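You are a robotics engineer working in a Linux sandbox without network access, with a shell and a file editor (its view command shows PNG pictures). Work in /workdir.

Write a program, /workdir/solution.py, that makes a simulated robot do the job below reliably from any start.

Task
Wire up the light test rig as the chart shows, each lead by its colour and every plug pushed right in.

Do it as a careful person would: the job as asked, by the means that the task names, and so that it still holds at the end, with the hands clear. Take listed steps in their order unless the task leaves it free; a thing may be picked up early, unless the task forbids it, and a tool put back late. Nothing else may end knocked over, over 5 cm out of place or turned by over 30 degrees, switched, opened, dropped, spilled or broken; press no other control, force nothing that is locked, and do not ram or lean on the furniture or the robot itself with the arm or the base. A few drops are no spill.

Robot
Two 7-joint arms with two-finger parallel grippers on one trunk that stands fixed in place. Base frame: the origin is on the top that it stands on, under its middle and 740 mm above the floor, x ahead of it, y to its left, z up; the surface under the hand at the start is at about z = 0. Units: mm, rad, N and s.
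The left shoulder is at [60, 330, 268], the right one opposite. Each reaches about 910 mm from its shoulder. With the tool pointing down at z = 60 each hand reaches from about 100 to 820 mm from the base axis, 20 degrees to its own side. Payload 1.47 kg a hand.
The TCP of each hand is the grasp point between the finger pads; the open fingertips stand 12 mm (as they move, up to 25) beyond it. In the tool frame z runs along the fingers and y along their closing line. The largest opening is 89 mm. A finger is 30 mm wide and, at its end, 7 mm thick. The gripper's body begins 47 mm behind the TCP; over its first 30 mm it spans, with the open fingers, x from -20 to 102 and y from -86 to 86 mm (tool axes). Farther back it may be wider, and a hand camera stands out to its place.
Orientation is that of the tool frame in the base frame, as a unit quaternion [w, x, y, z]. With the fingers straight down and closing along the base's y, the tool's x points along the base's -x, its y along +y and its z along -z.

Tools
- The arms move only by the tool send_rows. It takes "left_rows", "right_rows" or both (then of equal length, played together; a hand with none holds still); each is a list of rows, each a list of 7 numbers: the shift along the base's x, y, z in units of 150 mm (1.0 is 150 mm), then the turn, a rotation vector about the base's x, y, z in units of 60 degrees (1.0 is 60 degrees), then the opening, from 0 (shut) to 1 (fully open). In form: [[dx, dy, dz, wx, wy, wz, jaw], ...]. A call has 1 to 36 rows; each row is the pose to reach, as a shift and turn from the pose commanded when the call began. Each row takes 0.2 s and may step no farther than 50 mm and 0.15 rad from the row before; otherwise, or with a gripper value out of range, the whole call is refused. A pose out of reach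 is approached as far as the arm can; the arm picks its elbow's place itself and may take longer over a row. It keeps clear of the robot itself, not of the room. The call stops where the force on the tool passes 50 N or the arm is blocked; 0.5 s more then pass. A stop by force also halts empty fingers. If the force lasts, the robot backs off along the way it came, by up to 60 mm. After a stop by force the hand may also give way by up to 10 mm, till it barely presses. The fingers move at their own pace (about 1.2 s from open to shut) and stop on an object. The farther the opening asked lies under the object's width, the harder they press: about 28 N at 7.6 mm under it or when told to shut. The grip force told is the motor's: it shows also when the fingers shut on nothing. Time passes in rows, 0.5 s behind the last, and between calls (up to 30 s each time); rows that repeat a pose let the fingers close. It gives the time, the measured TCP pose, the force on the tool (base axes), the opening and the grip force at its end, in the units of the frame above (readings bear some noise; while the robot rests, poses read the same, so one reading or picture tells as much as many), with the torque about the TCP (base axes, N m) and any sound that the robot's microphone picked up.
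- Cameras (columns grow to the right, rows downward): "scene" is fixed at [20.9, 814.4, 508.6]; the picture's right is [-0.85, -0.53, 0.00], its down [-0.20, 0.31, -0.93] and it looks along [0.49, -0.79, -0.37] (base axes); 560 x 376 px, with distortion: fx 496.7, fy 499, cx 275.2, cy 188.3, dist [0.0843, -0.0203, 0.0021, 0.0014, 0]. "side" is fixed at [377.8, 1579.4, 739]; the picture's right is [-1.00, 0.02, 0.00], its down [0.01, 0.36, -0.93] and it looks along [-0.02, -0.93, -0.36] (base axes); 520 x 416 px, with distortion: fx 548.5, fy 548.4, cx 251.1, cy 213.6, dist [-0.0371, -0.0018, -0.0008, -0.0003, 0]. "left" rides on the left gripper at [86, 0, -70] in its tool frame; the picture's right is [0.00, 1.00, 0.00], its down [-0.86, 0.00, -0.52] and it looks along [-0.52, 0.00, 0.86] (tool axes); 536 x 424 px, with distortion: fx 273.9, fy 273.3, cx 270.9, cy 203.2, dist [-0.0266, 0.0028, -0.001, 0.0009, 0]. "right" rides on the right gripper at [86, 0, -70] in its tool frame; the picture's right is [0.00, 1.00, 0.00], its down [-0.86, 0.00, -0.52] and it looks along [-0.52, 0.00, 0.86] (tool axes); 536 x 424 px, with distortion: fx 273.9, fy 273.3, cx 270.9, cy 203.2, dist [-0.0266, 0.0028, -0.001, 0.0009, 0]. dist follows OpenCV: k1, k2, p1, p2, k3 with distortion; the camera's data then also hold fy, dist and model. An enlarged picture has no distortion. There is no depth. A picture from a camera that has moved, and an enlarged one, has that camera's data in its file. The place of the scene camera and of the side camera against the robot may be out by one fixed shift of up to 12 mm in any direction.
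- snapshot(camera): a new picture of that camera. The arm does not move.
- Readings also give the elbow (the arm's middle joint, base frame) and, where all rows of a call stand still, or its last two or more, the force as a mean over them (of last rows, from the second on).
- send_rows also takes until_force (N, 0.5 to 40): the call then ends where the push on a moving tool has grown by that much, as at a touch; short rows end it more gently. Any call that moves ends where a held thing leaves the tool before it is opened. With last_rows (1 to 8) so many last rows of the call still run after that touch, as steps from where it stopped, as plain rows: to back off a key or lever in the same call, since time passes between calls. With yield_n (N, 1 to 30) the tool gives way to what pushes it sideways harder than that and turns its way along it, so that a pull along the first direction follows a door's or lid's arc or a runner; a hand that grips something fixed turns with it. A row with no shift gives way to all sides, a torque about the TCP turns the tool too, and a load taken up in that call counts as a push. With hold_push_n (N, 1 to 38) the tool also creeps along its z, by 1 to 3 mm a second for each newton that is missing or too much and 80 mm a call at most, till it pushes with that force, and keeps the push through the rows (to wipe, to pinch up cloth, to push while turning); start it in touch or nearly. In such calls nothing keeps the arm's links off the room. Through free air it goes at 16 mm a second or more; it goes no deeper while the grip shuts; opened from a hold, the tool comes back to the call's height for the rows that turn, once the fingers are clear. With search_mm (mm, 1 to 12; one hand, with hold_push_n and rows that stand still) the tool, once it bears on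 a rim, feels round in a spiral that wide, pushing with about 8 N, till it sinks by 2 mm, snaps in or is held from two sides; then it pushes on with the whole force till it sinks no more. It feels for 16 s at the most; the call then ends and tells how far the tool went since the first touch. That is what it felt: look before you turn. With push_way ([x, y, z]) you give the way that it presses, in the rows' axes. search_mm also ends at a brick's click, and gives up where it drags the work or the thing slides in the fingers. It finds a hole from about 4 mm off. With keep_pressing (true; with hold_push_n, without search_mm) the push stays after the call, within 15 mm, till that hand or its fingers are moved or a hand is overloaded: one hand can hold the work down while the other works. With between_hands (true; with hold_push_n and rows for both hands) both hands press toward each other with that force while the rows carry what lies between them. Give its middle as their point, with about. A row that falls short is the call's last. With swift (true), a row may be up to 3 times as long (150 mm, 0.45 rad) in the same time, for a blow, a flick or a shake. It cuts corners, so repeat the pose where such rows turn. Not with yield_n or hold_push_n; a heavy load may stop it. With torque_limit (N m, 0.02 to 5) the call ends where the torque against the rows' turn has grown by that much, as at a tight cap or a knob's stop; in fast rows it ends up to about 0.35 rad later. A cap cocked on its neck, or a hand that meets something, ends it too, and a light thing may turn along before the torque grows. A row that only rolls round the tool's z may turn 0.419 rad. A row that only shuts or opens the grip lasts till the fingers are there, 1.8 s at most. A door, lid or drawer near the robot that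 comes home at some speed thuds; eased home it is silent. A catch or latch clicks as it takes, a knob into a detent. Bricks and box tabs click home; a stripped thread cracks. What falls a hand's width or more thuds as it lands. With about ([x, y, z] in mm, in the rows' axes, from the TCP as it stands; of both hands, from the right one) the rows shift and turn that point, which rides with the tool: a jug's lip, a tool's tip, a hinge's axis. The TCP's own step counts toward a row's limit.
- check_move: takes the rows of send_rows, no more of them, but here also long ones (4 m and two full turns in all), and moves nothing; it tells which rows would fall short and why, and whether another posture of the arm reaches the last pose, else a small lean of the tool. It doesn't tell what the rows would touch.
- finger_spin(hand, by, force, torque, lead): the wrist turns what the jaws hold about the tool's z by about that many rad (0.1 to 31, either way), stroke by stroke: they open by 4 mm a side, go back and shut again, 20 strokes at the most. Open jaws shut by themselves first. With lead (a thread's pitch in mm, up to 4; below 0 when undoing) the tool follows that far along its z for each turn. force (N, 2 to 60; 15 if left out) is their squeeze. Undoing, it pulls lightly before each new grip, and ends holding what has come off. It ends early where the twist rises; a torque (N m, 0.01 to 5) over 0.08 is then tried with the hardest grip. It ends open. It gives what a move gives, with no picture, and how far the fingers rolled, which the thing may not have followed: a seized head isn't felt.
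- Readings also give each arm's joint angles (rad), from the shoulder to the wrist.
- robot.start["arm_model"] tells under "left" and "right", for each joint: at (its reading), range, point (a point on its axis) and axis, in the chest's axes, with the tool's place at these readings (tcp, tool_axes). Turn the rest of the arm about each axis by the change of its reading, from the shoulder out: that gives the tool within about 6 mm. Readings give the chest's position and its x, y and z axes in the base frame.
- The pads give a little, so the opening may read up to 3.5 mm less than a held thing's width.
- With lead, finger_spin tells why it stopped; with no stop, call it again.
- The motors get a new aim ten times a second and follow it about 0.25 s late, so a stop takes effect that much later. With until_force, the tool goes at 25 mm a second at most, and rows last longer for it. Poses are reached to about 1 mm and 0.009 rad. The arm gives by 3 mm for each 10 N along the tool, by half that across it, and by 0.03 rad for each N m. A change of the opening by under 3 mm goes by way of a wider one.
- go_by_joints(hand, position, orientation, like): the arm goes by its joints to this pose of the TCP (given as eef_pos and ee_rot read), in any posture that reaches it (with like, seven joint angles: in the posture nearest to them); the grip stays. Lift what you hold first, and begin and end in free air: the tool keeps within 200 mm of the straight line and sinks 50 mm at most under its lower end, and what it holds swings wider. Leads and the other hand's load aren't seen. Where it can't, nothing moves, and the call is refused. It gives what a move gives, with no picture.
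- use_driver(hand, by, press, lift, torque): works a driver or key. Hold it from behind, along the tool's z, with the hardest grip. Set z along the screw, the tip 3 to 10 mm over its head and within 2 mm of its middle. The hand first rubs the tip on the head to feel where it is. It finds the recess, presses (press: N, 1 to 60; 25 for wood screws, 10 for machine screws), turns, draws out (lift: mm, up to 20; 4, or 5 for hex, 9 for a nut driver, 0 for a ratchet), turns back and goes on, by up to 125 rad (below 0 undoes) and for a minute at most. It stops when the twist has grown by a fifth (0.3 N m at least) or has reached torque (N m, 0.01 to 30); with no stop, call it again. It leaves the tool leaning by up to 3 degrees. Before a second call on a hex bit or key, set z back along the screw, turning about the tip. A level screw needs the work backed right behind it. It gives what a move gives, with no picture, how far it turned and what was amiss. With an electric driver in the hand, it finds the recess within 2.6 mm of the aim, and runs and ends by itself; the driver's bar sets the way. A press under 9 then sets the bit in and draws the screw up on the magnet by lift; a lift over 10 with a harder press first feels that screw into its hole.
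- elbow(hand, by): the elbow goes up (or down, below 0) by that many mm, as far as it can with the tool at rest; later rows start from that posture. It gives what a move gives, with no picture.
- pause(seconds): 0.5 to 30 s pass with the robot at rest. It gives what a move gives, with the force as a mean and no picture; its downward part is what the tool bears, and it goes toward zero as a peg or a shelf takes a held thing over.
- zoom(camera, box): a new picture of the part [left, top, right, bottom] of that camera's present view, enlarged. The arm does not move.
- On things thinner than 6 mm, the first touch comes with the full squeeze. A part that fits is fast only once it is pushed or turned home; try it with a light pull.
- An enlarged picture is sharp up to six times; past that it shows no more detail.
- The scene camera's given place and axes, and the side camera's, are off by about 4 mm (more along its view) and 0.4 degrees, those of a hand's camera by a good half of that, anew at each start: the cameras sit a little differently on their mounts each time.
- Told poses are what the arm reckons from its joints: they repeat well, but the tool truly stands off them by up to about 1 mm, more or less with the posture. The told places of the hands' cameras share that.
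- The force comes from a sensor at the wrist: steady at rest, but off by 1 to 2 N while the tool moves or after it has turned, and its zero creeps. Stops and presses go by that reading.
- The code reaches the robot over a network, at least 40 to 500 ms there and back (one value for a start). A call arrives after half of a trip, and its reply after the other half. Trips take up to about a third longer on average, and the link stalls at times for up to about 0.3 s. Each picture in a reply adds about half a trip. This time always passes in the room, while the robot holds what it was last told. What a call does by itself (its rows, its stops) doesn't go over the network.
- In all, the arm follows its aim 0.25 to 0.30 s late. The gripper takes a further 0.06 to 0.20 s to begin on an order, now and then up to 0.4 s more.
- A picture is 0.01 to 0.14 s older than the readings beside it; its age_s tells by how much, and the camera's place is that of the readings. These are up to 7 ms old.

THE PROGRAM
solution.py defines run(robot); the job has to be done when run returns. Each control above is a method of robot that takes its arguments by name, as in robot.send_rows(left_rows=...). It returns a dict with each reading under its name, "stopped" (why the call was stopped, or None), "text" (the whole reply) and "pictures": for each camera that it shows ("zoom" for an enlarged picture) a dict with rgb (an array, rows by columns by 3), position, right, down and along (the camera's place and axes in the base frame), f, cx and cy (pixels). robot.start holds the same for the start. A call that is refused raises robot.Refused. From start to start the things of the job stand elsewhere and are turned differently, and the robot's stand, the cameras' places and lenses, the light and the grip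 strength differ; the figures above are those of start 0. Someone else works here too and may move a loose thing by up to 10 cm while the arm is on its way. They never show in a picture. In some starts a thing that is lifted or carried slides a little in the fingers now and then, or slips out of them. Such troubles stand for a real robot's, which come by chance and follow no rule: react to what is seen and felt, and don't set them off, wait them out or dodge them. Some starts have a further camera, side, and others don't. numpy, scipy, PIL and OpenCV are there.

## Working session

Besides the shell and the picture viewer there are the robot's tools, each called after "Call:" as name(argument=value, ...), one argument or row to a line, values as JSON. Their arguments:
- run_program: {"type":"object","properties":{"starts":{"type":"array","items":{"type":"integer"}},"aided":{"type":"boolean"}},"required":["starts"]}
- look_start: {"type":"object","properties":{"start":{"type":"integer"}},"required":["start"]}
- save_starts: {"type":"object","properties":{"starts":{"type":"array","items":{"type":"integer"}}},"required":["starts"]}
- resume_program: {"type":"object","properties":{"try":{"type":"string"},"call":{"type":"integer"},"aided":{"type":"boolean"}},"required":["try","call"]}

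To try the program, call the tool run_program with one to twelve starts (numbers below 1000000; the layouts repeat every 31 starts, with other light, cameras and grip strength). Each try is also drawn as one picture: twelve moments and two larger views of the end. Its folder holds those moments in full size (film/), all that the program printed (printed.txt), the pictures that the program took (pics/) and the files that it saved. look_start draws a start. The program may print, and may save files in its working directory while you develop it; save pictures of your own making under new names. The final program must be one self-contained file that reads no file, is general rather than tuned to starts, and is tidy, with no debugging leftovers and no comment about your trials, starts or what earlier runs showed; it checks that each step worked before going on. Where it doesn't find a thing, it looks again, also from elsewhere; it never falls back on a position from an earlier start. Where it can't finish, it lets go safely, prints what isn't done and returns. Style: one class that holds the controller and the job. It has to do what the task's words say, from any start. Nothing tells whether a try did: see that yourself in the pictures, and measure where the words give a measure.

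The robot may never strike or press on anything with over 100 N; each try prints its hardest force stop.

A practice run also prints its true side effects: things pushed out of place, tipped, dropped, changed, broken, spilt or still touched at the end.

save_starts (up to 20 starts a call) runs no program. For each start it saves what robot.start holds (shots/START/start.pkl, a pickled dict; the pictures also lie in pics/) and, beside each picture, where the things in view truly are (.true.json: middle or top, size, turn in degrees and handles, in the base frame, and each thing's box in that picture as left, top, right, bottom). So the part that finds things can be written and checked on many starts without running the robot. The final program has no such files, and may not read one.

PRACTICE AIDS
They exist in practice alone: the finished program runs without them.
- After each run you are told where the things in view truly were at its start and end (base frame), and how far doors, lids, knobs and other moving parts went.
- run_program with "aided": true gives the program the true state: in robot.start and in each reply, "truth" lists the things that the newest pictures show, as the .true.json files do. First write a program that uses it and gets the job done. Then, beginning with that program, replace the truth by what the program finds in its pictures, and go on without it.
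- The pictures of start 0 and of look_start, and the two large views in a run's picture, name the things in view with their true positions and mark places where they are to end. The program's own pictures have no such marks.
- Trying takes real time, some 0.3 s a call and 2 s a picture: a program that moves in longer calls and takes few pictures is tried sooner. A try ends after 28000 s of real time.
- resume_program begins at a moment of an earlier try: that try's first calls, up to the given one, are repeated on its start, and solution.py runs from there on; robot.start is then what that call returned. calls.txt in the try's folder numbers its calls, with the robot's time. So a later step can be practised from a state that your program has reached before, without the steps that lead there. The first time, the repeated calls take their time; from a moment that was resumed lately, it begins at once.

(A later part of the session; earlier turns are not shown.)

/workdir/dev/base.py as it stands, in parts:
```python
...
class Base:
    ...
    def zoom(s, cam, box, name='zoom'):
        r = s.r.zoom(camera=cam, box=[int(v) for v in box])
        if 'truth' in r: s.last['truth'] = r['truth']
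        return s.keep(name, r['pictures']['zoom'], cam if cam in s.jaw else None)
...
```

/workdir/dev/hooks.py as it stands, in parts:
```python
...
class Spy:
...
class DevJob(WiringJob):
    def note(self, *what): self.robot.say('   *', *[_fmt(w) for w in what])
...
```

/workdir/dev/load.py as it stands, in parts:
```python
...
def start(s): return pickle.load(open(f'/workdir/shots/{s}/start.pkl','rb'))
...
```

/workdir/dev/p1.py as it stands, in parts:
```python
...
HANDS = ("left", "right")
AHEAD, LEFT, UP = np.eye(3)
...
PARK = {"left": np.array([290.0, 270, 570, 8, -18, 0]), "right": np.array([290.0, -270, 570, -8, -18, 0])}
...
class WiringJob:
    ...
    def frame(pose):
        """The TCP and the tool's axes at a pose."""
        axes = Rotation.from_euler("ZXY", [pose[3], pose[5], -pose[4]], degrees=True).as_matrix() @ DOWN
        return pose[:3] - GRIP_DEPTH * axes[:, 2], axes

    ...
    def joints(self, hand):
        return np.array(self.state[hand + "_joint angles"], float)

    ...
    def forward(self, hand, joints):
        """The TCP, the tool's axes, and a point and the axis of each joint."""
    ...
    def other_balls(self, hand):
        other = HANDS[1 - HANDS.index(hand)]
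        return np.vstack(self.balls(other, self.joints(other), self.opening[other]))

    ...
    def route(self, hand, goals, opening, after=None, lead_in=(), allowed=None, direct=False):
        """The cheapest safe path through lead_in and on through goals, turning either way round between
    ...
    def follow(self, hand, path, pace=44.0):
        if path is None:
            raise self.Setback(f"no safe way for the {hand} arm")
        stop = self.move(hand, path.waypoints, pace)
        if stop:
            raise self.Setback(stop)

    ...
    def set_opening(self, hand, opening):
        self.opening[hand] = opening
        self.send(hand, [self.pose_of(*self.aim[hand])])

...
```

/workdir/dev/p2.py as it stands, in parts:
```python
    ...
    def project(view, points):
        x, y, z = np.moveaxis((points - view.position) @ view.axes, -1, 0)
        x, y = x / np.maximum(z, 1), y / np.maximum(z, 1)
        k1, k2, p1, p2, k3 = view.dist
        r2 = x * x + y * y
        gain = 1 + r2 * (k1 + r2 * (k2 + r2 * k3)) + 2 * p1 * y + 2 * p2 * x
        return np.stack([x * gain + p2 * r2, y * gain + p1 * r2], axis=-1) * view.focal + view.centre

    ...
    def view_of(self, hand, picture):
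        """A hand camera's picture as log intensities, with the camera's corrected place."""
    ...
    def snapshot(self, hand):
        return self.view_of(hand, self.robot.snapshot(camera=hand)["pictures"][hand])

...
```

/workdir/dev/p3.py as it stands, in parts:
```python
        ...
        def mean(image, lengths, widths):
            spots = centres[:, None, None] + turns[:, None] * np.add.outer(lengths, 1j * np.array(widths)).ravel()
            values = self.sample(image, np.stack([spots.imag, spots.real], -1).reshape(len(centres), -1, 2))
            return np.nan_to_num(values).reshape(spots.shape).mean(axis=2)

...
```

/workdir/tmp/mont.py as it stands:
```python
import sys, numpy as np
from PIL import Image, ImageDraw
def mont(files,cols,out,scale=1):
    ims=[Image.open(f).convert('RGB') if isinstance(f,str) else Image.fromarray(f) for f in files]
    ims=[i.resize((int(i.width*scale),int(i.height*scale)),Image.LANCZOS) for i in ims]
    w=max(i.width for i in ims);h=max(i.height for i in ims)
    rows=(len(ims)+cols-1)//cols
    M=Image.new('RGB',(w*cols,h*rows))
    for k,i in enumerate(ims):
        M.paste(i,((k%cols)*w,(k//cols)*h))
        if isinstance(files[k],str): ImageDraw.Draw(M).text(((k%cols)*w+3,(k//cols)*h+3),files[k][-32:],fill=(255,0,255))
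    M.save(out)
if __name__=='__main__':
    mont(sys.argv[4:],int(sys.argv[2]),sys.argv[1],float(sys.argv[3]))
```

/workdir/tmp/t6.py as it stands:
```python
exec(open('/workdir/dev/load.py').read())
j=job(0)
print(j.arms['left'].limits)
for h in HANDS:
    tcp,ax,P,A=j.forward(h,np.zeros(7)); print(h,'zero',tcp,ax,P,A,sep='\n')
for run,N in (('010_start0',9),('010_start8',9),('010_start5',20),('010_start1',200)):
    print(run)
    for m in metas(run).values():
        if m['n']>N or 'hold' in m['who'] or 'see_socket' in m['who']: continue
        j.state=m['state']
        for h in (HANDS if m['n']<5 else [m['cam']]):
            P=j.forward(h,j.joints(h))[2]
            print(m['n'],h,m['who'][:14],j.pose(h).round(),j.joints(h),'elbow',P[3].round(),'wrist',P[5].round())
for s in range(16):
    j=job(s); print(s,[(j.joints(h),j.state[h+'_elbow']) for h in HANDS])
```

View /workdir/start0/pics/000_side.png

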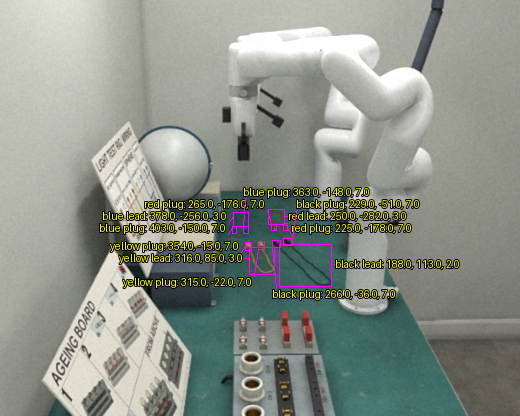

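View /workdir/start0/pics/000_scene.png

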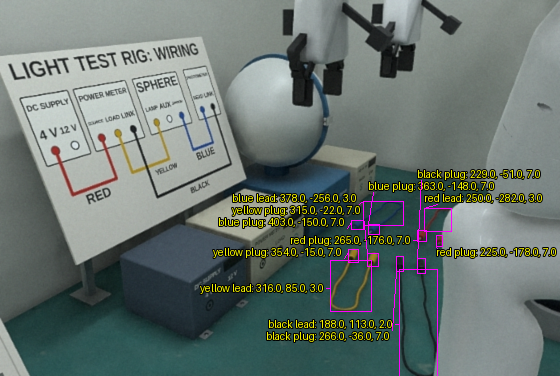

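```bash
cd /workdir/runs/010_start1 && python3 ../../tmp/mont.py /workdir/tmp/m1.png 4 0.9 f023_refine_plug.jpg f030_see_socket.jpg f031_see_hold.jpg f037_see_gap.jpg f062_refine_plug.jpg f067_see_socket.jpg f068_see_hold.jpg f075_see_gap.jpg f114_refine_plug.jpg f119_see_socket.jpg f120_see_hold.jpg f126_see_gap.jpg; cd /workdir; python3 tmp/t6.py
```

```text
[[-3.05 -2.02 -3.05 -0.05 -3.05 -1.66 -3.05]
 [ 3.05  2.06  3.05  3.16  3.05  3.11  3.05]]
left
zero
[ -40.99  330.   1150.32]
[[-1. -0.  0.]
 [ 0. -1. -0.]
 [ 0. -0.  1.]]
[[  60.    329.9   268.  ]
 [  60.    329.9   268.  ]
 [  60.03  329.87  561.06]
 [ 112.5   329.91  561.01]
 [  34.99  329.91  903.54]
 [  34.99  329.91  903.54]
 [ -41.    329.95 1000.52]]
[[ 0.  0. -1.]
 [ 0.  1.  0.]
 [ 0. -0. -1.]
 [ 0.  1.  0.]
 [-0. -0. -1.]
 [ 0.  1.  0.]
 [-0.  0. -1.]]
right
zero
[ -40.95 -330.14 1150.31]
[[-1.  0. -0.]
 [-0. -1. -0.]
 [-0. -0.  1.]]
[[  60.   -330.1   268.  ]
 [  60.   -330.1   268.  ]
 [  60.   -330.08  561.03]
 [ 112.56 -330.11  561.05]
 [  35.08 -330.1   903.52]
 [  35.08 -330.1   903.52]
 [ -40.92 -330.15 1000.51]]
[[ 0.  0.  1.]
 [ 0.  1.  0.]
 [ 0. -0.  1.]
 [-0.  1.  0.]
 [-0. -0.  1.]
 [-0.  1.  0.]
 [-0. -0.  1.]]
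010_start0
4 left snapshot<calib [290. 270. 570.   8. -40.  -0.] [-0.23  0.28  0.39  0.62  0.43  2.9  -2.43] elbow [190. 340. 536.] wrist [407. 337. 812.]
4 right snapshot<calib [ 290. -270.  570.   -8.  -18.   -0.] [ 1.04 -0.1  -0.78  0.93  0.09  2.57 -2.66] elbow [  96. -342.  563.] wrist [ 303. -307.  844.]
010_start8
4 left snapshot<calib [290. 270. 569.   8. -40.   0.] [ 2.44 -0.67 -1.28  0.75  0.13  2.74 -1.61] elbow [223. 402. 506.] wrist [447. 369. 775.]
4 right snapshot<calib [ 289. -270.  570.   -8.  -18.    0.] [ 1.41 -0.17 -1.01  0.94  0.04  2.56 -2.55] elbow [ 100. -359.  562.] wrist [ 306. -315.  843.]
010_start5
4 left snapshot<calib [289. 270. 570.   8. -40.  -0.] [-0.16  0.28  0.27  0.61  0.45  2.91 -2.47] elbow [190. 337. 536.] wrist [406. 335. 813.]
4 right snapshot<calib [ 289. -270.  570.   -8.  -18.   -0.] [ 0.53 -0.08 -0.36  0.94  0.13  2.57 -2.72] elbow [  92. -333.  564.] wrist [ 301. -303.  845.]
7 right snapshot<calib [ 290. -270.  570.   -8.  -40.   -0.] [ 2.44 -0.66 -1.3   0.74  0.13  2.74 -1.63] elbow [ 222. -400.  508.] wrist [ 445. -368.  777.]
9 left snapshot<find_ [291. 270. 570.   8. -18.   0.] [-0.19 -0.07  0.28  0.93  0.16  2.58 -2.79] elbow [ 93. 321. 564.] wrist [301. 297. 846.]
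10 right snapshot<find_ [ 289. -270.  570.   -8.  -18.   -0.] [ 2.18 -0.59 -0.91  0.91 -0.3   2.63 -1.9 ] elbow [ 172. -418.  529.] wrist [ 338. -348.  831.]
12 left snapshot<find_ [251. 161. 230.   0.  12.  -0.] [ 0.22 -1.1   0.48  2.73  0.34  1.28 -2.72] elbow [-180.  359.  442.] wrist [128. 192. 477.]
17 left snapshot<find_ [290. 270. 570.   8. -18.   0.] [ 0.05 -0.07  0.07  0.93  0.15  2.58 -2.77] elbow [ 93. 325. 564.] wrist [301. 299. 845.]
18 right snapshot<find_ [ 290. -270.  570.   -8.  -18.    0.] [ 1.71 -0.28 -1.09  0.94 -0.05  2.56 -2.38] elbow [ 114. -381.  556.] wrist [ 312. -326.  841.]
20 left snapshot<find_ [251. 162. 230.   0.  12.  -0.] [ 0.25 -1.09  0.46  2.74  0.32  1.26 -2.69] elbow [-176.  367.  445.] wrist [128. 194. 476.]
010_start1
4 left snapshot<calib [290. 270. 570.   8. -40.   0.] [-0.2   0.29  0.34  0.61  0.44  2.91 -2.44] elbow [192. 338. 535.] wrist [408. 336. 812.]
4 right snapshot<calib [ 289. -270.  570.   -8.  -18.   -0.] [ 0.97 -0.1  -0.72  0.94  0.1   2.57 -2.67] elbow [  95. -341.  563.] wrist [ 303. -307.  844.]
7 right snapshot<calib [ 289. -270.  570.   -8.  -40.    0.] [-0.25  0.28  0.41  0.63  0.43  2.9  -2.43] elbow [ 188. -341.  537.] wrist [ 407. -338.  811.]
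9 left snapshot<find_ [290. 270. 570.   8. -18.  -0.] [-0.25 -0.07  0.33  0.93  0.17  2.58 -2.8 ] elbow [ 92. 321. 564.] wrist [301. 297. 845.]
10 right snapshot<find_ [ 290. -271.  570.   -8.  -18.   -0.] [-0.32 -0.07  0.39  0.93  0.17  2.59 -2.81] elbow [  93. -320.  564.] wrist [ 302. -297.  845.]
12 left snapshot<find_ [352. 162. 230.   0.  12.  -0.] [ 0.02 -0.72  0.49  2.58  0.27  1.04 -2.82] elbow [-99. 308. 519.] wrist [227. 185. 477.]
15 right snapshot<find_ [ 354. -189.  230.    0.   12.   -0.] [ 0.06 -0.75  0.39  2.62  0.22  1.04 -2.87] elbow [-104. -319.  516.] wrist [ 227. -210.  476.]
18 left read_chart [334. 161. 400.   0.  45.   0.] [ 0.11 -1.21  0.46  2.56  0.13  1.   -2.72] elbow [-198.  335.  416.] wrist [ 97. 191. 541.]
20 left survey_bench [290. 270. 570.   8. -18.  -0.] [-0.02 -0.07  0.12  0.93  0.16  2.57 -2.78] elbow [ 92. 324. 564.] wrist [300. 299. 846.]
21 right survey_bench [ 290. -271.  570.   -8.  -18.   -0.] [-0.03 -0.06  0.13  0.92  0.16  2.58 -2.78] elbow [  94. -324.  564.] wrist [ 301. -299.  846.]
23 right hover<pick [ 380.  126.  108. -115.    1.   10.] [-1.16 -0.79  1.96  1.8   0.64  1.06 -0.53] elbow [  16. -107.  460.] wrist [277. 108. 365.]
37 right see_gap<secure [421. 100.  83.   1.   6.   0.] [-1.54 -0.54  2.35  1.9   0.41  0.81 -2.52] elbow [  91. -146.  500.] wrist [332.  55. 341.]
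41 left survey_bench [290. 270. 570.   8. -18.  -0.] [-0.01 -0.07  0.12  0.93  0.16  2.58 -2.77] elbow [ 93. 324. 564.] wrist [302. 299. 845.]
42 right survey_bench [ 290. -270.  570.   -8.  -18.    0.] [-1.54  0.24  2.07  0.95 -0.01  2.55 -2.44] elbow [ 108. -374.  559.] wrist [ 310. -322.  841.]
44 right hover<pick [379.  67. 108. -20.   6.  -0.] [-1.64 -0.28  2.54  2.07  0.08  0.81 -1.93] elbow [  98. -211.  538.] wrist [305.  18. 370.]
56 right see_gap<secure [421. -61.  84.   0.   6.   0.] [-1.8  -0.09  2.46  2.38 -0.01  0.61 -2.47] elbow [ 107. -272.  556.] wrist [ 334. -109.  343.]
59 left survey_bench [290. 270. 570.   8. -18.  -0.] [-0.01 -0.07  0.12  0.93  0.16  2.58 -2.77] elbow [ 93. 324. 564.] wrist [302. 299. 845.]
60 right survey_bench [ 290. -270.  570.   -8.  -18.   -0.] [-1.89  0.14  2.22  0.94  0.07  2.56 -2.6 ] elbow [  97. -351.  563.] wrist [ 304. -311.  844.]
62 left hover<pick [ 365. -138.  107.   55.    6.    0.] [ 0.42  0.56  0.73  1.73 -0.51  1.1  -0.83] elbow [217. 221. 496.] wrist [334. -89. 378.]
75 left see_gap<secure [ 421. -179.   83.    0.    6.    0.] [ 0.39  0.78  0.81  1.54 -0.72  1.07 -1.75] elbow [261. 207. 451.] wrist [ 380. -106.  347.]
83 left see_gap<secure [ 421. -180.   83.    0.    6.   -0.] [ 0.39  0.77  0.79  1.55 -0.71  1.06 -1.75] elbow [259. 207. 452.] wrist [ 380. -105.  347.]
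86 left survey_bench [291. 270. 570.   8. -18.  -0.] [-0.15 -0.07  0.24  0.93  0.16  2.58 -2.79] elbow [ 93. 322. 564.] wrist [302. 298. 845.]
87 right survey_bench [ 290. -270.  570.   -8.  -18.   -0.] [-1.89  0.14  2.22  0.94  0.07  2.56 -2.6 ] elbow [  97. -351.  563.] wrist [ 304. -311.  844.]
89 left hover<pick [ 330. -113.  107.   55.    6.    0.] [-1.12 -0.6   2.04  1.92  0.5   1.03 -1.48] elbow [ 23. 143. 497.] wrist [257. -87. 372.]
92 left survey_bench [290. 270. 570.   8. -18.   0.] [-0.1  -0.07  0.2   0.93  0.16  2.58 -2.78] elbow [ 92. 323. 564.] wrist [301. 298. 845.]
93 right survey_bench [ 290. -270.  570.   -8.  -18.   -0.] [-1.89  0.14  2.22  0.94  0.06  2.56 -2.6 ] elbow [  97. -352.  563.] wrist [ 304. -312.  844.]
95 left hover<pick [ 329. -113.  107.   55.    6.    0.] [-1.15 -0.56  2.08  1.92  0.47  1.02 -1.45] elbow [ 29. 148. 502.] wrist [259. -85. 373.]
107 left see_gap<secure [ 422. -290.   82.    0.    6.    0.] [-1.8  -1.14  2.46  0.8   0.53  1.29 -2.25] elbow [155.  61. 354.] wrist [ 346. -233.  342.]
111 left survey_bench [290. 270. 570.   8. -18.  -0.] [-1.5   0.26  2.06  0.94 -0.02  2.56 -2.43] elbow [110. 377. 558.] wrist [311. 324. 841.]
112 right survey_bench [ 290. -270.  570.   -8.  -18.   -0.] [-1.88  0.14  2.22  0.94  0.06  2.56 -2.6 ] elbow [  97. -352.  563.] wrist [ 304. -312.  844.]
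114 left hover<pick [ 240. -131.  107.   70.    6.    0.] [-1.44 -0.3   2.63  1.99  0.09  0.97 -0.76] elbow [ 68. 196. 534.] wrist [199. -90. 378.]
126 left see_gap<secure [420. 161.  83.   0.   6.  -0.] [-1.64  0.17  2.07  2.56 -0.35  0.6  -2.42] elbow [104. 358. 561.] wrist [336. 211. 342.]
129 left survey_bench [290. 270. 570.   8. -18.   0.] [-1.71  0.17  2.11  0.93  0.04  2.56 -2.55] elbow [102. 358. 561.] wrist [307. 315. 843.]
130 right survey_bench [ 290. -270.  570.   -8.  -18.   -0.] [-1.88  0.14  2.21  0.94  0.06  2.56 -2.6 ] elbow [  97. -352.  563.] wrist [ 304. -311.  844.]
132 right pinch_cable<cl [203. -32. 105.  45.   0.  -0.] [-1.42  0.37  2.53  2.67 -0.3   0.8  -2.58] elbow [ 100. -392.  556.] wrist [ 186. -106.  371.]
0 [(array([ 1.06, -0.4 , -0.39,  2.04, -0.15,  1.48, -2.42]), [43.0, 401.0, 557.1]), (array([ 1.1 , -0.56, -0.43,  2.13, -0.23,  1.52, -2.41]), [26.8, -442.2, 541.9])]
1 [(array([ 1.07, -0.46, -0.41,  2.18, -0.18,  1.39, -2.41]), [37.1, 416.0, 551.9]), (array([ 1.06, -0.47, -0.4 ,  2.15, -0.18,  1.43, -2.42]), [34.0, -417.9, 550.9])]
2 [(array([ 1.06, -0.41, -0.38,  1.99, -0.15,  1.53, -2.43]), [42.0, 401.0, 557.0]), (array([ 1.4 , -0.54, -0.84,  2.17, -0.4 ,  1.36, -2.42]), [78.8, -454.9, 536.9])]
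3 [(array([ 0.65, -0.25, -0.01,  1.93, -0.  ,  1.47, -2.49]), [42.8, 344.0, 565.1]), (array([ 1.09, -0.54, -0.44,  2.19, -0.22,  1.46, -2.4 ]), [29.1, -438.1, 544.0])]
4 [(array([ 1.07, -0.47, -0.41,  2.13, -0.18,  1.45, -2.42]), [34.7, 419.0, 551.1]), (array([ 1.41, -0.52, -0.85,  2.17, -0.39,  1.35, -2.42]), [80.0, -450.8, 538.8])]
5 [(array([ 0.89, -0.64, -0.31,  2.21, -0.18,  1.54, -2.5 ]), [-12.0, 443.9, 533.1]), (array([ 0.71, -0.3 ,  0.12,  2.15,  0.04,  1.29, -2.33]), [27.0, -350.0, 562.9])]
6 [(array([ 0.42,  0.1 ,  0.24,  1.52, -0.02,  1.52, -2.48]), [127.0, 285.9, 554.9]), (array([-1.08, -0.23,  0.74,  1.92,  0.16,  1.4 ,  2.76]), [77.9, -288.0, 561.9])]
7 [(array([ 1.09, -0.62, -0.43,  2.15, -0.25,  1.56, -2.4 ]), [19.0, 457.9, 533.9]), (array([ 1.01, -0.38, -0.34,  2.06, -0.13,  1.44, -2.44]), [41.2, -393.0, 557.9])]
8 [(array([ 0.69, -0.24, -0.03,  2.1 , -0.01,  1.28, -2.48]), [47.0, 343.1, 565.0]), (array([ 1.24, -0.86, -0.72,  2.29, -0.52,  1.57, -2.42]), [28.8, -527.0, 489.0])]
9 [(array([ 1.16, -0.69, -0.46,  2.11, -0.29,  1.66, -2.37]), [23.0, 476.1, 524.9]), (array([ 0.66, -0.2 ,  0.01,  1.82,  0.  ,  1.52, -2.47]), [53.9, -334.0, 566.1])]
10 [(array([ 0.65, -0.38, -0.27,  2.14, -0.1 ,  1.38, -2.72]), [19.0, 378.8, 559.0]), (array([ 1.07, -0.43, -0.4 ,  2.12, -0.16,  1.43, -2.42]), [40.1, -409.1, 554.0])]
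11 [(array([ 0.85, -0.29, -0.19,  2.08, -0.06,  1.35, -2.46]), [44.8, 363.0, 563.0]), (array([ 1.12, -0.54, -0.43,  2.04, -0.22,  1.6 , -2.4 ]), [32.0, -438.0, 544.3])]
12 [(array([ 1.45, -0.32, -0.87,  2.04, -0.25,  1.32, -2.47]), [92.9, 394.0, 557.0]), (array([ 1.02, -0.46, -0.37,  2.09, -0.16,  1.48, -2.44]), [32.1, -413.0, 553.1])]
13 [(array([ 1.06, -0.41, -0.39,  2.03, -0.15,  1.49, -2.42]), [41.9, 402.1, 555.9]), (array([ 1.24, -0.81, -0.7 ,  2.21, -0.48,  1.6 , -2.44]), [32.9, -514.0, 500.2])]
14 [(array([ 0.65, -0.62, -0.35,  2.23, -0.2 ,  1.51, -2.77]), [-33.9, 423.2, 535.1]), (array([ 0.63, -0.17,  0.06,  1.92,  0.01,  1.4 , -2.45]), [58.9, -327.1, 565.8])]
15 [(array([ 1.19, -0.53, -0.69,  2.19, -0.33,  1.39, -2.52]), [48.9, 446.7, 542.0]), (array([ 1.06, -0.47, -0.4 ,  2.16, -0.18,  1.43, -2.42]), [32.8, -419.1, 550.9])]
```

View /workdir/tmp/m1.png

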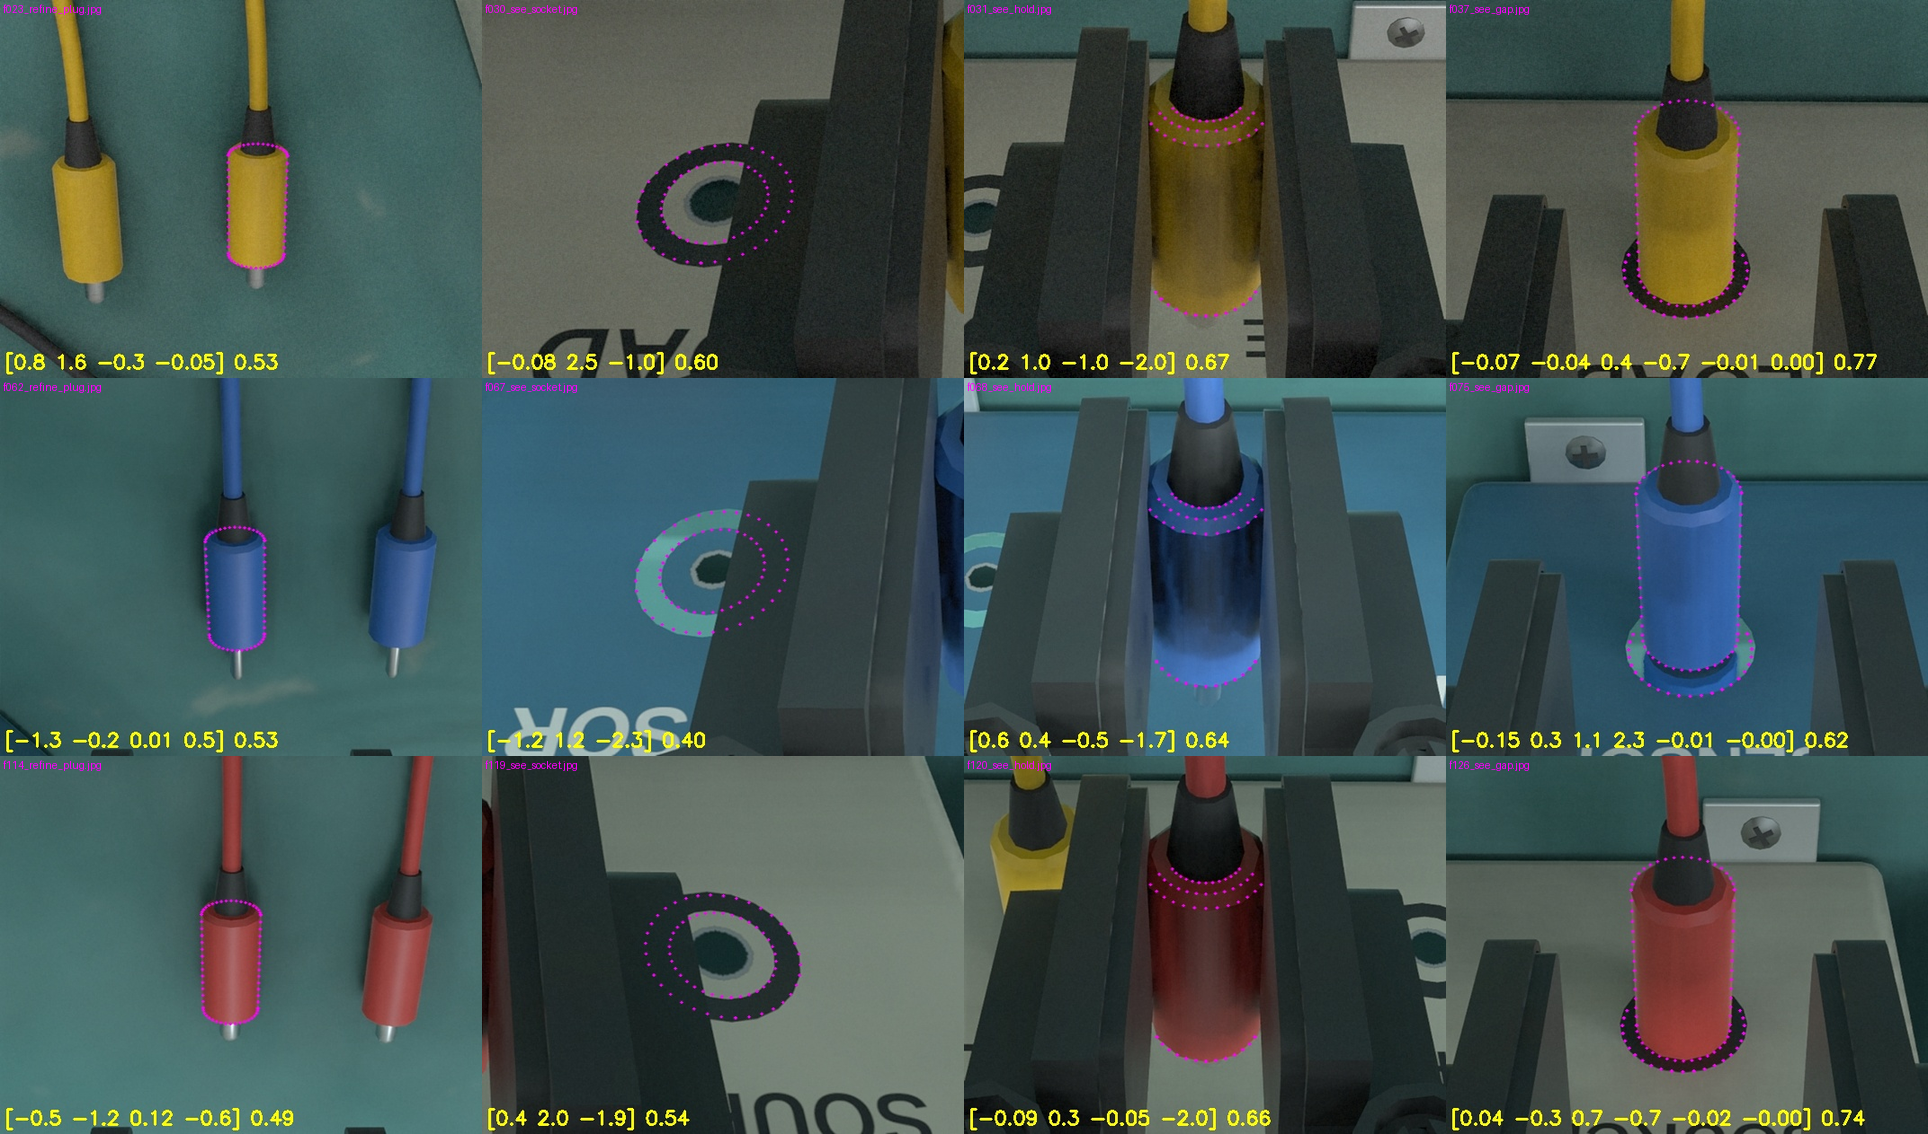

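```bash
cd /workdir && grep -l go_by_joints runs/*/calls.txt; grep -n -B2 -A2 go_by_joints runs/*/calls.txt | head -80; for r in $(grep -l go_by_joints runs/*/calls.txt); do d=$(dirname $r); grep -n -B6 -A6 go_by_joints $d/solution.py | head -60; done
```

```text
runs/003_start0/calls.txt
runs/003_start0/calls.txt-1-1 1.8 s send_rows
runs/003_start0/calls.txt-2-2 3.3 s send_rows
runs/003_start0/calls.txt:3:3 5.4 s go_by_joints
runs/003_start0/calls.txt-4-4 7.8 s send_rows
runs/003_start0/calls.txt-5-5 8.0 s snapshot
51-        x, y = x*g+2*p1*x*y+p2*(r2+2*x*x), y*g+p1*(r2+2*y*y)+2*p2*x*y
52-    return np.stack([pic['f']*x+pic['cx'], pic.get('fy', pic['f'])*y+pic['cy']], -1)
53-def run(robot):
54-    b = Base(robot)
55-    b.move('left', [280,200,150], tool(0,0))
56-    b.move('right', [280,-100,260], tool(0,0))
57:    r = robot.go_by_joints(hand='right', position=[280,-50,260], orientation=np.roll(Rot.from_matrix(tool(90,58.87)).as_quat(),1).tolist())
58-    b.last = r; print(r['text'])
59-    def look(name):
60-        p = b.snap('right',name)
61-        u,v = project(p,b.pose('left')[0]+[0,0,90]); b.zoom('right',[u-120,v-95,u+120,v+95],name)
62-    b.move('left', jaw=0.16, hold=3); look('side14')
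63-    p = b.snap('right'); u,v = project(p,b.pose('left')[0]); b.zoom('right',[u-45,v-36,u+45,v+36],'sidetip')
```

```bash
cd /workdir && sed -n 1,110p runs/010_start1/log.txt | cut -c1-260
```

```text
#1 t=2.2 (2) left park<let_go n=8 [290.2 270.5 570.0 7.9 -17.8 -0.3] F[-0.20 0.3 -0.5] w88.8 g0.0 
#2 t=4.2 (3) right park<let_go n=7 [289.9 -270.2 571.0 -8.0 -17.7 0.15] F[-0.8 -0.10 0.4] w88.8 g0.1 
#3 t=9.0 (7) left calibrate n=15 [289.9 269.7 569.9 8.2 -39.8 0.03] F[0.6 -0.10 -0.4] w88.8 g0.0 
#4 snapshot left snapshot<calibrate 
   * lens left [-2.3 0.7 -2.2] 0.76
#5 t=10.6 (10) left calibrate n=4 [290.1 270.4 569.8 7.9 -18.1 -0.02] F[0.5 0.4 0.10] w88.8 g0.0 
#6 t=15.4 (13) right calibrate n=15 [289.1 -270.1 569.9 -8.0 -39.8 0.3] F[0.00 0.00 0.00] w88.8 g0.0 
#7 snapshot right snapshot<calibrate 
   * lens right [0.5 -1.0 -0.8] 0.65
#8 t=17.0 (16) right calibrate n=4 [290.1 -270.8 569.8 -7.9 -18.3 -0.2] F[-0.10 0.7 -0.10] w88.8 g0.1 
#9 snapshot left snapshot<find_face 
#10 snapshot right snapshot<find_face 
   * face [453.0 2.0 0.00] 0.25
#11 t=19.8 (20) left find_sockets n=9 [351.8 161.6 230.1 0.2 11.6 -0.02] F[0.00 -0.20 0.20] w88.8 g0.0 
#12 snapshot left snapshot<find_sockets 
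#13 t=22.4 (22) left find_sockets n=9 [289.8 269.4 570.7 8.0 -17.6 -0.03] F[-0.4 -0.5 0.7] w88.8 g0.1 
#14 t=25.0 (25) right find_sockets n=10 [354.0 -188.9 230.0 0.3 12.0 -0.04] F[0.00 0.20 -0.3] w88.8 g0.1 
#15 snapshot right snapshot<find_sockets 
#16 t=27.6 (27) right find_sockets n=9 [290.1 -270.6 570.5 -8.0 -17.8 0.14] F[0.6 0.10 -1.3] w88.8 g0.1 
   * sockets ([454.0 311.9 40.5] 0.87) ([453.9 251.5 40.5] 0.90) ([454.3 160.7 40.5] 0.92) ([454.1 100.2 40.5] 0.91) ([454.4 39.7 40.5] 0.69) ([455.2 -58.0 40.5] 0.86) ([455.1 -118.7 40.5] 0.86) ([455.4 -179.2 40.5] 0.76) ([455.5 -290.4 40.5] 0.78) ([455.7 -35
#17 t=30.6 (30) left read_chart n=12 [333.8 161.4 400.3 0.4 44.8 0.3] F[0.3 0.20 -0.4] w88.8 g0.1 
#18 zoom left read_chart 
   * chart (red None red yellow black yellow None blue blue black)
#19 t=33.8 (33) left read_chart n=12 [290.2 270.0 570.3 7.9 -17.6 -0.05] F[-0.10 -0.5 -0.10] w88.8 g0.1 
#20 zoom left survey_bench 
#21 zoom right survey_bench 
   * bench (yellow [356.0 128.0] -115.00 1.39) (yellow [392.0 111.0] -115.00 1.38) (red [246.0 -115.0] 70.00 1.38) (red [209.0 -101.5] 70.00 1.37) (blue [343.0 -100.5] 55.00 1.37) (blue [376.5 -121.5] 55.00 1.36) (black [339.0 58.0] -75.00 1.13) (black [303.0 
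   * plan right yellow [392.0 111.0 6.9] [394.5 117.6 9.7 -115.0 1.0 10.0] 4 46.65
#22 t=38.8 (40) right hover<pick n=15 [379.5 126.4 108.1 -114.9 1.1 10.1] F[0.20 0.5 0.3] w25.2 g0.0 
#23 zoom right hover<pick [('yellow plug', [359.0, 126.0, 7.0], -25.0, 90), ('yellow plug', [395.0, 109.0, 7.0], -24.0, 90)]
   * hover (yellow [357.5 125.0] -115.00 1.38) (yellow [393.0 107.0] -115.00 1.38)
   * refine yellow [393.0 107.0 6.9] -115.00 1.38 [0.8 1.6 -0.3 -0.05] 0.53
#24 t=40.4 (42) right lower_onto<pick n=3 [393.0 116.7 26.8 -114.8 1.0 10.0] F[-0.4 0.3 0.20] w25.2 g0.0 
#25 t=42.0 (43) right lower_onto<pick n=5 [395.8 114.9 9.5 -114.8 1.0 10.0] F[-0.20 0.10 0.00] w25.2 g0.1 
#26 t=43.0 (44) right set_opening<pick n=1 [395.8 114.9 9.4 -114.8 1.0 10.0] F[0.00 0.20 -0.10] w17.2 g0.0 
#27 t=44.5 (45) right pick n=4 [396.1 115.1 8.2 -114.8 1.0 10.0] F[0.4 -0.20 0.3] w17.2 g0.0 ["stopped in row 4 (right hand): the force on the tool changed by as much as was asked; the commanded pose now lies on the row's line, as far along as t"]
#28 t=46.1 (47) right set_opening<shut<pick n=1 [396.1 115.1 8.3 -114.8 1.0 10.0] F[0.20 -0.4 0.5] w13.6 g28.2 
#29 t=50.3 (55) right  n=18 [410.2 135.1 73.5 -0.12 0.9 -0.3] F[0.5 -0.20 -0.5] w13.6 g27.6 
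#30 zoom right see_socket<insert [('yellow plug', [416.0, 136.0, 72.0], 91.0, 90)]
   * socket 4 [454.1 100.2 40.5] [453.4 100.3 43.7] 0.60
#31 zoom right see_hold<check_hold<insert [('yellow plug', [416.0, 136.0, 73.0], 91.0, 90)]
   * hold [-6.6 0.00 1.6] [0.2 1.0 -1.0 -2.0] 0.67
#32 t=51.8 (61) right insert n=2 [416.5 99.3 59.4 0.00 -1.0 -0.11] F[0.10 -0.20 -0.4] w13.6 g27.8 
#33 t=52.9 (63) right settle<insert n=2 [420.9 99.1 44.2 0.00 -1.0 -0.2] F[0.5 -0.10 -0.7] w13.6 g28.3 
#34 t=56.6 (72) right push<insert n=4 [434.9 99.9 45.2 0.6 -3.4 -1.0] F[-0.8 -0.4 -0.6] w13.6 g28.1 ['heard: snap', 'stopped in row 4 (right hand): it sank and bears again, or is held from two sides; the commanded pose is now the measured one']
   * pushed True 11.14 [14.1 0.7 0.7 0.4 -2.4 -0.7]
#35 t=57.6 (74) right set_opening n=1 [435.0 100.0 45.2 0.7 -3.3 -1.0] F[0.6 -0.20 -0.6] w25.6 g0.1 
#36 t=58.8 (75) right secure n=3 [421.2 100.4 83.0 0.6 6.2 0.08] F[0.6 -0.3 -0.4] w25.6 g0.1 
#37 zoom right see_gap<secure [('yellow plug', [440.0, 100.0, 43.0], 77.0, 87)]
   * gap 4 [-0.07 -0.04 0.4 -0.7 -0.01 0.00] 0.77
#38 t=62.7 (79) right park<let_go n=15 [290.6 -270.6 569.6 -8.2 -17.9 0.5] F[0.3 -0.3 -0.20] w25.6 g0.1 
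#39 t=63.8 (80) right raise_elbow<park<let_go n=0 [290.1 -270.0 569.7 -8.1 -18.0 0.10] F[0.10 0.3 -0.4] w25.6 g0.1 
#40 t=65.6 (81) right set_opening<park<let_go n=1 [290.1 -270.0 569.7 -8.0 -18.0 0.12] F[0.20 0.10 -0.3] w88.4 g0.2 
#41 zoom left survey_bench 
#42 zoom right survey_bench 
   * bench (red [208.0 -102.0] 70.00 1.38) (red [246.0 -115.0] 70.00 1.37) (yellow [395.5 61.0] -20.00 1.37) (blue [376.0 -122.5] 55.00 1.36) (blue [342.0 -100.0] 55.00 1.35) (black [303.5 46.0] -70.00 1.11) (black [341.5 56.0] -80.00 1.02) (black [448.5 -34.5
   * plan right yellow [395.5 61.0 6.9] [388.9 63.4 7.5 -20.0 6.0 0.00] 6 12.11
#43 t=69.9 (86) right hover<pick n=14 [379.5 66.7 107.8 -19.8 5.9 -0.01] F[0.7 -0.20 -0.20] w25.6 g0.0 
#44 zoom right hover<pick [('yellow plug', [397.0, 60.0, 8.0], -73.0, 85)]
   * hover (yellow [398.9 57.5] -25.00 1.35) (black [344.9 45.5] -95.00 0.78)
   * refine yellow [398.9 57.5 6.9] -25.00 1.35 [-0.7 1.7 -0.5 2.9] 0.54
#45 t=71.4 (89) right lower_onto<pick n=3 [390.1 62.8 25.3 -21.9 6.2 0.14] F[0.4 -0.4 -0.3] w25.6 g0.1 
#46 t=73.0 (90) right lower_onto<pick n=5 [391.2 61.9 7.3 -21.8 6.1 0.2] F[0.00 0.00 0.8] w25.6 g0.1 
#47 t=74.4 (91) right set_opening<shut<pick n=1 [391.2 61.9 7.3 -21.9 6.1 0.3] F[0.10 0.20 0.5] w13.6 g27.6 
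#48 t=76.2 (95) right  n=6 [410.5 -22.2 73.1 0.2 6.4 0.10] F[0.10 0.5 0.00] w13.6 g27.9 
#49 zoom right see_socket<insert [('yellow plug', [417.0, -22.0, 74.0], -56.0, 85)]
   * socket 6 [455.2 -58.0 40.5] [452.7 -59.8 43.8] 0.57
#50 zoom right see_hold<check_hold<insert [('yellow plug', [417.0, -22.0, 74.0], -56.0, 85)]
   * hold [-7.1 0.00 1.2] [1.2 -0.03 -0.5 3.5] 0.74
#51 t=77.9 (100) right insert n=3 [413.4 -60.1 57.2 0.6 9.6 0.18] F[0.20 0.5 -0.20] w13.6 g28.4 
#52 t=79.0 (102) right settle<insert n=2 [419.0 -60.3 42.8 0.6 9.6 0.18] F[0.20 0.20 0.3] w13.6 g27.5 
#53 t=83.3 (109) right push<insert n=4 [434.1 -60.1 42.3 0.6 7.3 -0.6] F[-1.3 0.3 0.20] w13.6 g27.5 ['heard: snap', 'stopped in row 4 (right hand): it sank and bears again, or is held from two sides; the commanded pose is now the measured one']
   * pushed True 12.39 [15.4 -0.14 -0.3 0.4 -2.3 -0.7]
#54 t=84.3 (110) right set_opening n=1 [434.1 -60.1 42.3 0.6 7.3 -0.6] F[0.10 0.20 0.00] w25.2 g0.1 
#55 t=85.6 (111) right secure n=3 [420.5 -60.7 83.9 0.13 6.0 0.2] F[0.20 0.20 -0.20] w25.2 g0.1 
#56 zoom right see_gap<secure [('yellow plug', [440.0, -60.0, 43.0], -66.0, 87)]
   * gap 6 [0.11 0.3 0.4 -0.6 -0.01 0.00] 0.76
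#57 t=89.2 (115) right park<let_go n=13 [290.4 -270.4 570.8 -7.9 -17.9 0.5] F[0.4 -0.10 -0.3] w25.2 g0.0 
#58 t=91.0 (116) right set_opening<park<let_go n=1 [290.0 -270.1 569.9 -8.0 -17.7 -0.09] F[0.3 0.3 0.10] w88.8 g0.0 
#59 zoom left survey_bench 
#60 zoom right survey_bench 
   * bench (red [245.0 -115.5] 70.00 1.38) (red [208.0 -100.5] 70.00 1.38) (blue [343.0 -99.5] 55.00 1.36) (blue [375.0 -123.5] 55.00 1.34) (black [300.0 56.5] -70.00 0.78) (black [340.0 56.5] -75.00 0.75) (black [304.0 37.0] -75.00 0.72) (black [445.0 -44.0] 
   * plan left blue [375.0 -123.5 6.9] [370.9 -129.3 7.5 55.0 6.0 0.00] 8 16.42
#61 t=97.2 (125) left hover<pick n=15 [365.1 -138.1 107.2 54.9 6.2 0.4] F[-0.3 -0.3 0.00] w25.2 g0.1 
#62 zoom left hover<pick [('blue plug', [378.0, -122.0, 7.0], -35.0, 90)]
   * hover (blue [376.9 -121.8] 55.00 1.36) (blue [342.9 -99.3] 55.00 1.35) (black [363.9 -143.3] -150.00 0.57) (black [338.4 -114.3] -140.00 0.55)
   * refine blue [376.9 -121.8 6.9] 55.00 1.36 [-1.3 -0.2 0.01 0.5] 0.53
#63 t=98.7 (128) left lower_onto<pick n=3 [371.3 -130.1 25.3 55.2 6.1 0.04] F[-0.10 0.3 -0.20] w25.2 g0.0 
#64 t=100.3 (129) left lower_onto<pick n=5 [372.5 -128.3 7.0 55.2 5.9 -0.01] F[0.10 0.00 0.5] w25.2 g0.1 
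#65 t=101.5 (131) left set_opening<shut<pick n=1 [372.3 -128.2 7.1 55.2 6.0 -0.06] F[0.20 -0.10 0.10] w14.0 g28.1 
#66 t=104.1 (136) left  n=10 [406.2 -144.2 72.8 0.12 6.1 0.11] F[0.4 -0.4 -0.3] w14.0 g27.7 
#67 zoom left see_socket<insert [('blue plug', [415.0, -144.0, 72.0], -86.0, 90)]
   * socket 8 [455.4 -179.2 40.5] [453.6 -180.0 43.1] 0.40
#68 zoom left see_hold<check_hold<insert [('blue plug', [415.0, -144.0, 73.0], -85.0, 90)]
   * hold [-7.0 0.00 0.9] [0.6 0.4 -0.5 -1.7] 0.64
#69 t=105.8 (141) left insert n=3 [410.5 -180.5 57.2 0.2 4.5 0.2] F[-0.10 0.10 -0.3] w14.0 g27.5 
#70 t=106.8 (143) left settle<insert n=2 [415.8 -181.1 43.2 0.3 4.5 0.10] F[0.4 -0.10 -0.10] w14.0 g28.1 
#71 t=107.7 (144) left settle<insert n=1 [414.9 -180.1 42.6 0.2 4.5 0.11] F[0.6 -0.20 0.20] w14.0 g27.7 
#72 t=111.7 (154) left push<insert n=4 [431.9 -180.3 43.7 0.05 2.8 2.2] F[-1.3 2.1 -5.3] w14.0 g28.1 ['hardest press of base, trunk or arm so far: 56 N', 'stops so far: 1', 'stopped in row 4 (left hand): the arm was blocked (forearm on something outside); the 
   * pushed False 13.41 [16.4 0.2 1.0 -0.20 -1.6 2.1]
#73 t=113.4 (157) left set_opening n=1 [431.9 -180.2 43.6 0.05 2.8 2.2] F[0.3 -0.10 0.00] w25.6 g0.0 ['hardest press of base, trunk or arm so far: 56 N', 'stops so far: 1']
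#74 t=114.6 (158) left secure n=3 [420.6 -179.5 82.6 0.02 5.8 0.3] F[0.20 0.10 -0.3] w25.6 g0.0 ['hardest press of base, trunk or arm so far: 56 N', 'stops so far: 1']
#75 zoom left see_gap<secure [('blue plug', [440.0, -180.0, 42.0], -101.0, 89)]
   * gap 8 [-0.15 0.3 1.1 2.3 -0.01 -0.00] 0.62
#76 t=115.8 (160) left lower_onto<secure n=1 [427.7 -180.0 57.6 0.02 5.7 0.3] F[0.4 -0.10 -0.10] w25.6 g0.1 ['hardest press of base, trunk or arm so far: 56 N', 'stops so far: 1']
#77 t=117.5 (162) left lower_onto<secure n=5 [428.7 -179.9 39.9 0.02 5.7 0.3] F[0.4 0.4 0.00] w25.6 g0.0 ['hardest press of base, trunk or arm so far: 56 N', 'stops so far: 1']
#78 t=118.9 (164) left set_opening<shut<secure n=1 [428.7 -180.1 40.0 0.02 5.7 0.3] F[0.10 -0.20 0.10] w14.0 g27.9 ['hardest press of base, trunk or arm so far: 56 N', 'stops so far: 1']
#79 t=126.0 (179) left push<secure n=4 [431.7 -180.1 40.5 -0.18 4.0 1.5] F[-0.20 -0.6 0.00] w14.0 g27.9 ['heard: snap', 'hardest press of base, trunk or arm so far: 56 N', 'stops so far: 1', 'stopped in row 4 (left hand): it sank and bears again, or is held fr
#80 t=127.0 (181) left set_opening<secure n=1 [431.7 -180.1 40.5 -0.18 4.0 1.5] F[-0.10 0.10 0.20] w25.2 g0.0 ['hardest press of base, trunk or arm so far: 56 N', 'stops so far: 1']
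#81 t=128.0 (182) left secure n=2 [430.3 -180.9 61.1 -0.18 4.0 1.5] F[-0.10 -0.20 -0.20] w25.2 g0.1 ['hardest press of base, trunk or arm so far: 56 N', 'stops so far: 1']
```

```bash
cd /workdir && cp -r dev dev_010 && cat > tmp/exp11.py <<'EOF'

class Exp(DevJob):
    def posture(self, hand, pose):
        arm = self.arms[hand]
        goal, goal_axes = self.frame(pose)
        out = goal - 247 * goal_axes[:, 2] - arm.point[0]
        az = np.arctan2(out[1], out[0]); s = arm.axis[0][2]
        q = np.array([s * az, 0, 0, 2.0, 0, 1.2, -np.pi - s * (np.radians(pose[3]) - az)])
        for _ in range(40):
            tcp, tool_axes, points, axes = self.forward(hand, q)
            error = np.r_[(goal - tcp) / 1000, cv2.Rodrigues(goal_axes @ tool_axes.T)[0].ravel()]
            if np.abs(error).max() < 1e-4: break
            J = np.vstack([np.cross(axes, tcp - points).T / 1000, axes.T]); J[:, 2] = 0
            step = J.T @ np.linalg.solve(J @ J.T + 1e-4 * np.eye(6), error)
            q = q + step * min(1, 0.5 / np.abs(step).max())
        q[6] = (q[6] + np.pi) % (2 * np.pi) - np.pi
        return q
    def swing(self, hand, pose):
        pose = np.array(pose, float)
        q = self.posture(hand, pose); tcp, axes = self.frame(pose); q0 = self.joints(hand)
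        path = np.array([self.forward(hand, q0 + s * (q - q0))[0] for s in np.linspace(0, 1, 30)])
        d = path[-1] - path[0]; off = np.linalg.norm(np.cross(path - path[0], d), axis=1).max() / (np.linalg.norm(d) + 1e-6)
        gap = min(self.gap(hand, q0 + s * (q - q0), self.opening[hand], self.other_balls(hand)) for s in np.linspace(0, 1, 30))
        self.note('swing', hand, pose, 'from', q0.round(2).tolist(), 'like', q.round(2).tolist(), 'off', off, 'sink', min(path[0, 2], path[-1, 2]) - path[:, 2].min(), 'gap', gap)
        if gap < 10 or abs(q[6]) > 3: self.note('skip'); return
        try:
            self.state = self.robot.go_by_joints(hand=hand, position=tcp.tolist(), orientation=np.roll(Rotation.from_matrix(axes).as_quat(), 1).tolist(), like=q.tolist())
        except self.robot.Refused as e:
            self.note('refused', e); return
        self.aim[hand] = (tcp, axes)
        self.note('got', self.joints(hand).round(2).tolist(), self.state['text'][-300:])
    def cart(self, hand, pose):
        path = self.route(hand, [np.array(pose, float)], self.opening[hand])
        if path is None: self.note('no route', pose); return
        self.follow(hand, path); self.note('pred', path.joints.round(2).tolist(), 'got', self.joints(hand).round(2).tolist())
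    def shot(self, name, hand):
        for cam in ('scene', 'side'):
            p = self.robot.start['pictures'].get(cam)
            if p is None: continue
            v = self.view_of('left', p); u = self.project(v, self.forward(hand, self.joints(hand))[2][3:6].mean(0))
            h, w = p['rgb'].shape[:2]; k = 0.2 if cam == 'side' else 0.5
            c = np.clip(u, [k * w, k * h], [w - k * w, h - k * h])
            r = self.robot._r.zoom(camera=cam, box=[int(c[0] - k * w), int(c[1] - k * h), int(c[0] + k * w), int(c[1] + k * h)])
            self.shots.append((name, cam, r['pictures']['zoom'], {h: self.joints(h) for h in HANDS}))
    def handshot(self, name, hand):
        r = self.robot._r.snapshot(camera=hand)
        self.shots.append((name, hand, r['pictures'][hand], {h: self.joints(h) for h in HANDS}))
    def work(self):
        import pickle
        self.shots = []
        self.face = Item(point=np.array([455., 0, 0]), inward=AHEAD, along=LEFT, yaw=0)
        self.sockets = [Item(point=np.array([455., y, 42])) for y in (310, 250, 160, 100, 40, -60, -120, -180, -290, -350)]
        for h in HANDS: self.swing(h, PARK[h])
        self.set_opening('left', 25); self.set_opening('right', 25)
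        self.swing('right', [300, -60, 108, -100, 6, 0])
        self.cart('right', [300, -60, 30, -100, 6, 0])
        self.handshot('a', 'left'); self.shot('a', 'right')
        self.cart('right', [300, -60, 70, -100, 6, 0])
        self.cart('right', [400, -60, 60, 0, 6, 0])
        self.handshot('b', 'left'); self.shot('b', 'right')
        self.swing('left', [330, 200, 500, -90, 30, 0]); self.handshot('c', 'left')
        self.swing('left', [380, 60, 560, -100, -10, 0]); self.handshot('d', 'left')
        self.swing('left', PARK['left'])
        self.swing('right', PARK['right'])
        self.swing('left', [300, 50, 108, 150, 6, 0])
        self.cart('left', [300, 50, 30, 150, 6, 0])
        self.cart('left', [300, 50, 70, 150, 6, 0])
        self.cart('left', [400, 160, 60, 0, 6, 0])
        self.handshot('e', 'right'); self.shot('e', 'left')
        self.cart('left', [400, 310, 60, 0, 6, 12])
        self.cart('left', [400, 160, 60, 0, 6, 0])
        self.cart('left', [400, 310, 60, 0, 6, -12])
        self.swing('left', PARK['left'])
        pickle.dump(self.shots, open('shots.pkl', 'wb'))
def run(robot):
    spy = Spy(robot); spy.job = Exp(spy); spy.job.work()
EOF
cat dev/p1.py dev/p2.py dev/p3.py dev/p4.py dev/hooks.py tmp/exp11.py > solution.py && python3 -c "import solution"
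```

```text
(no output)
```

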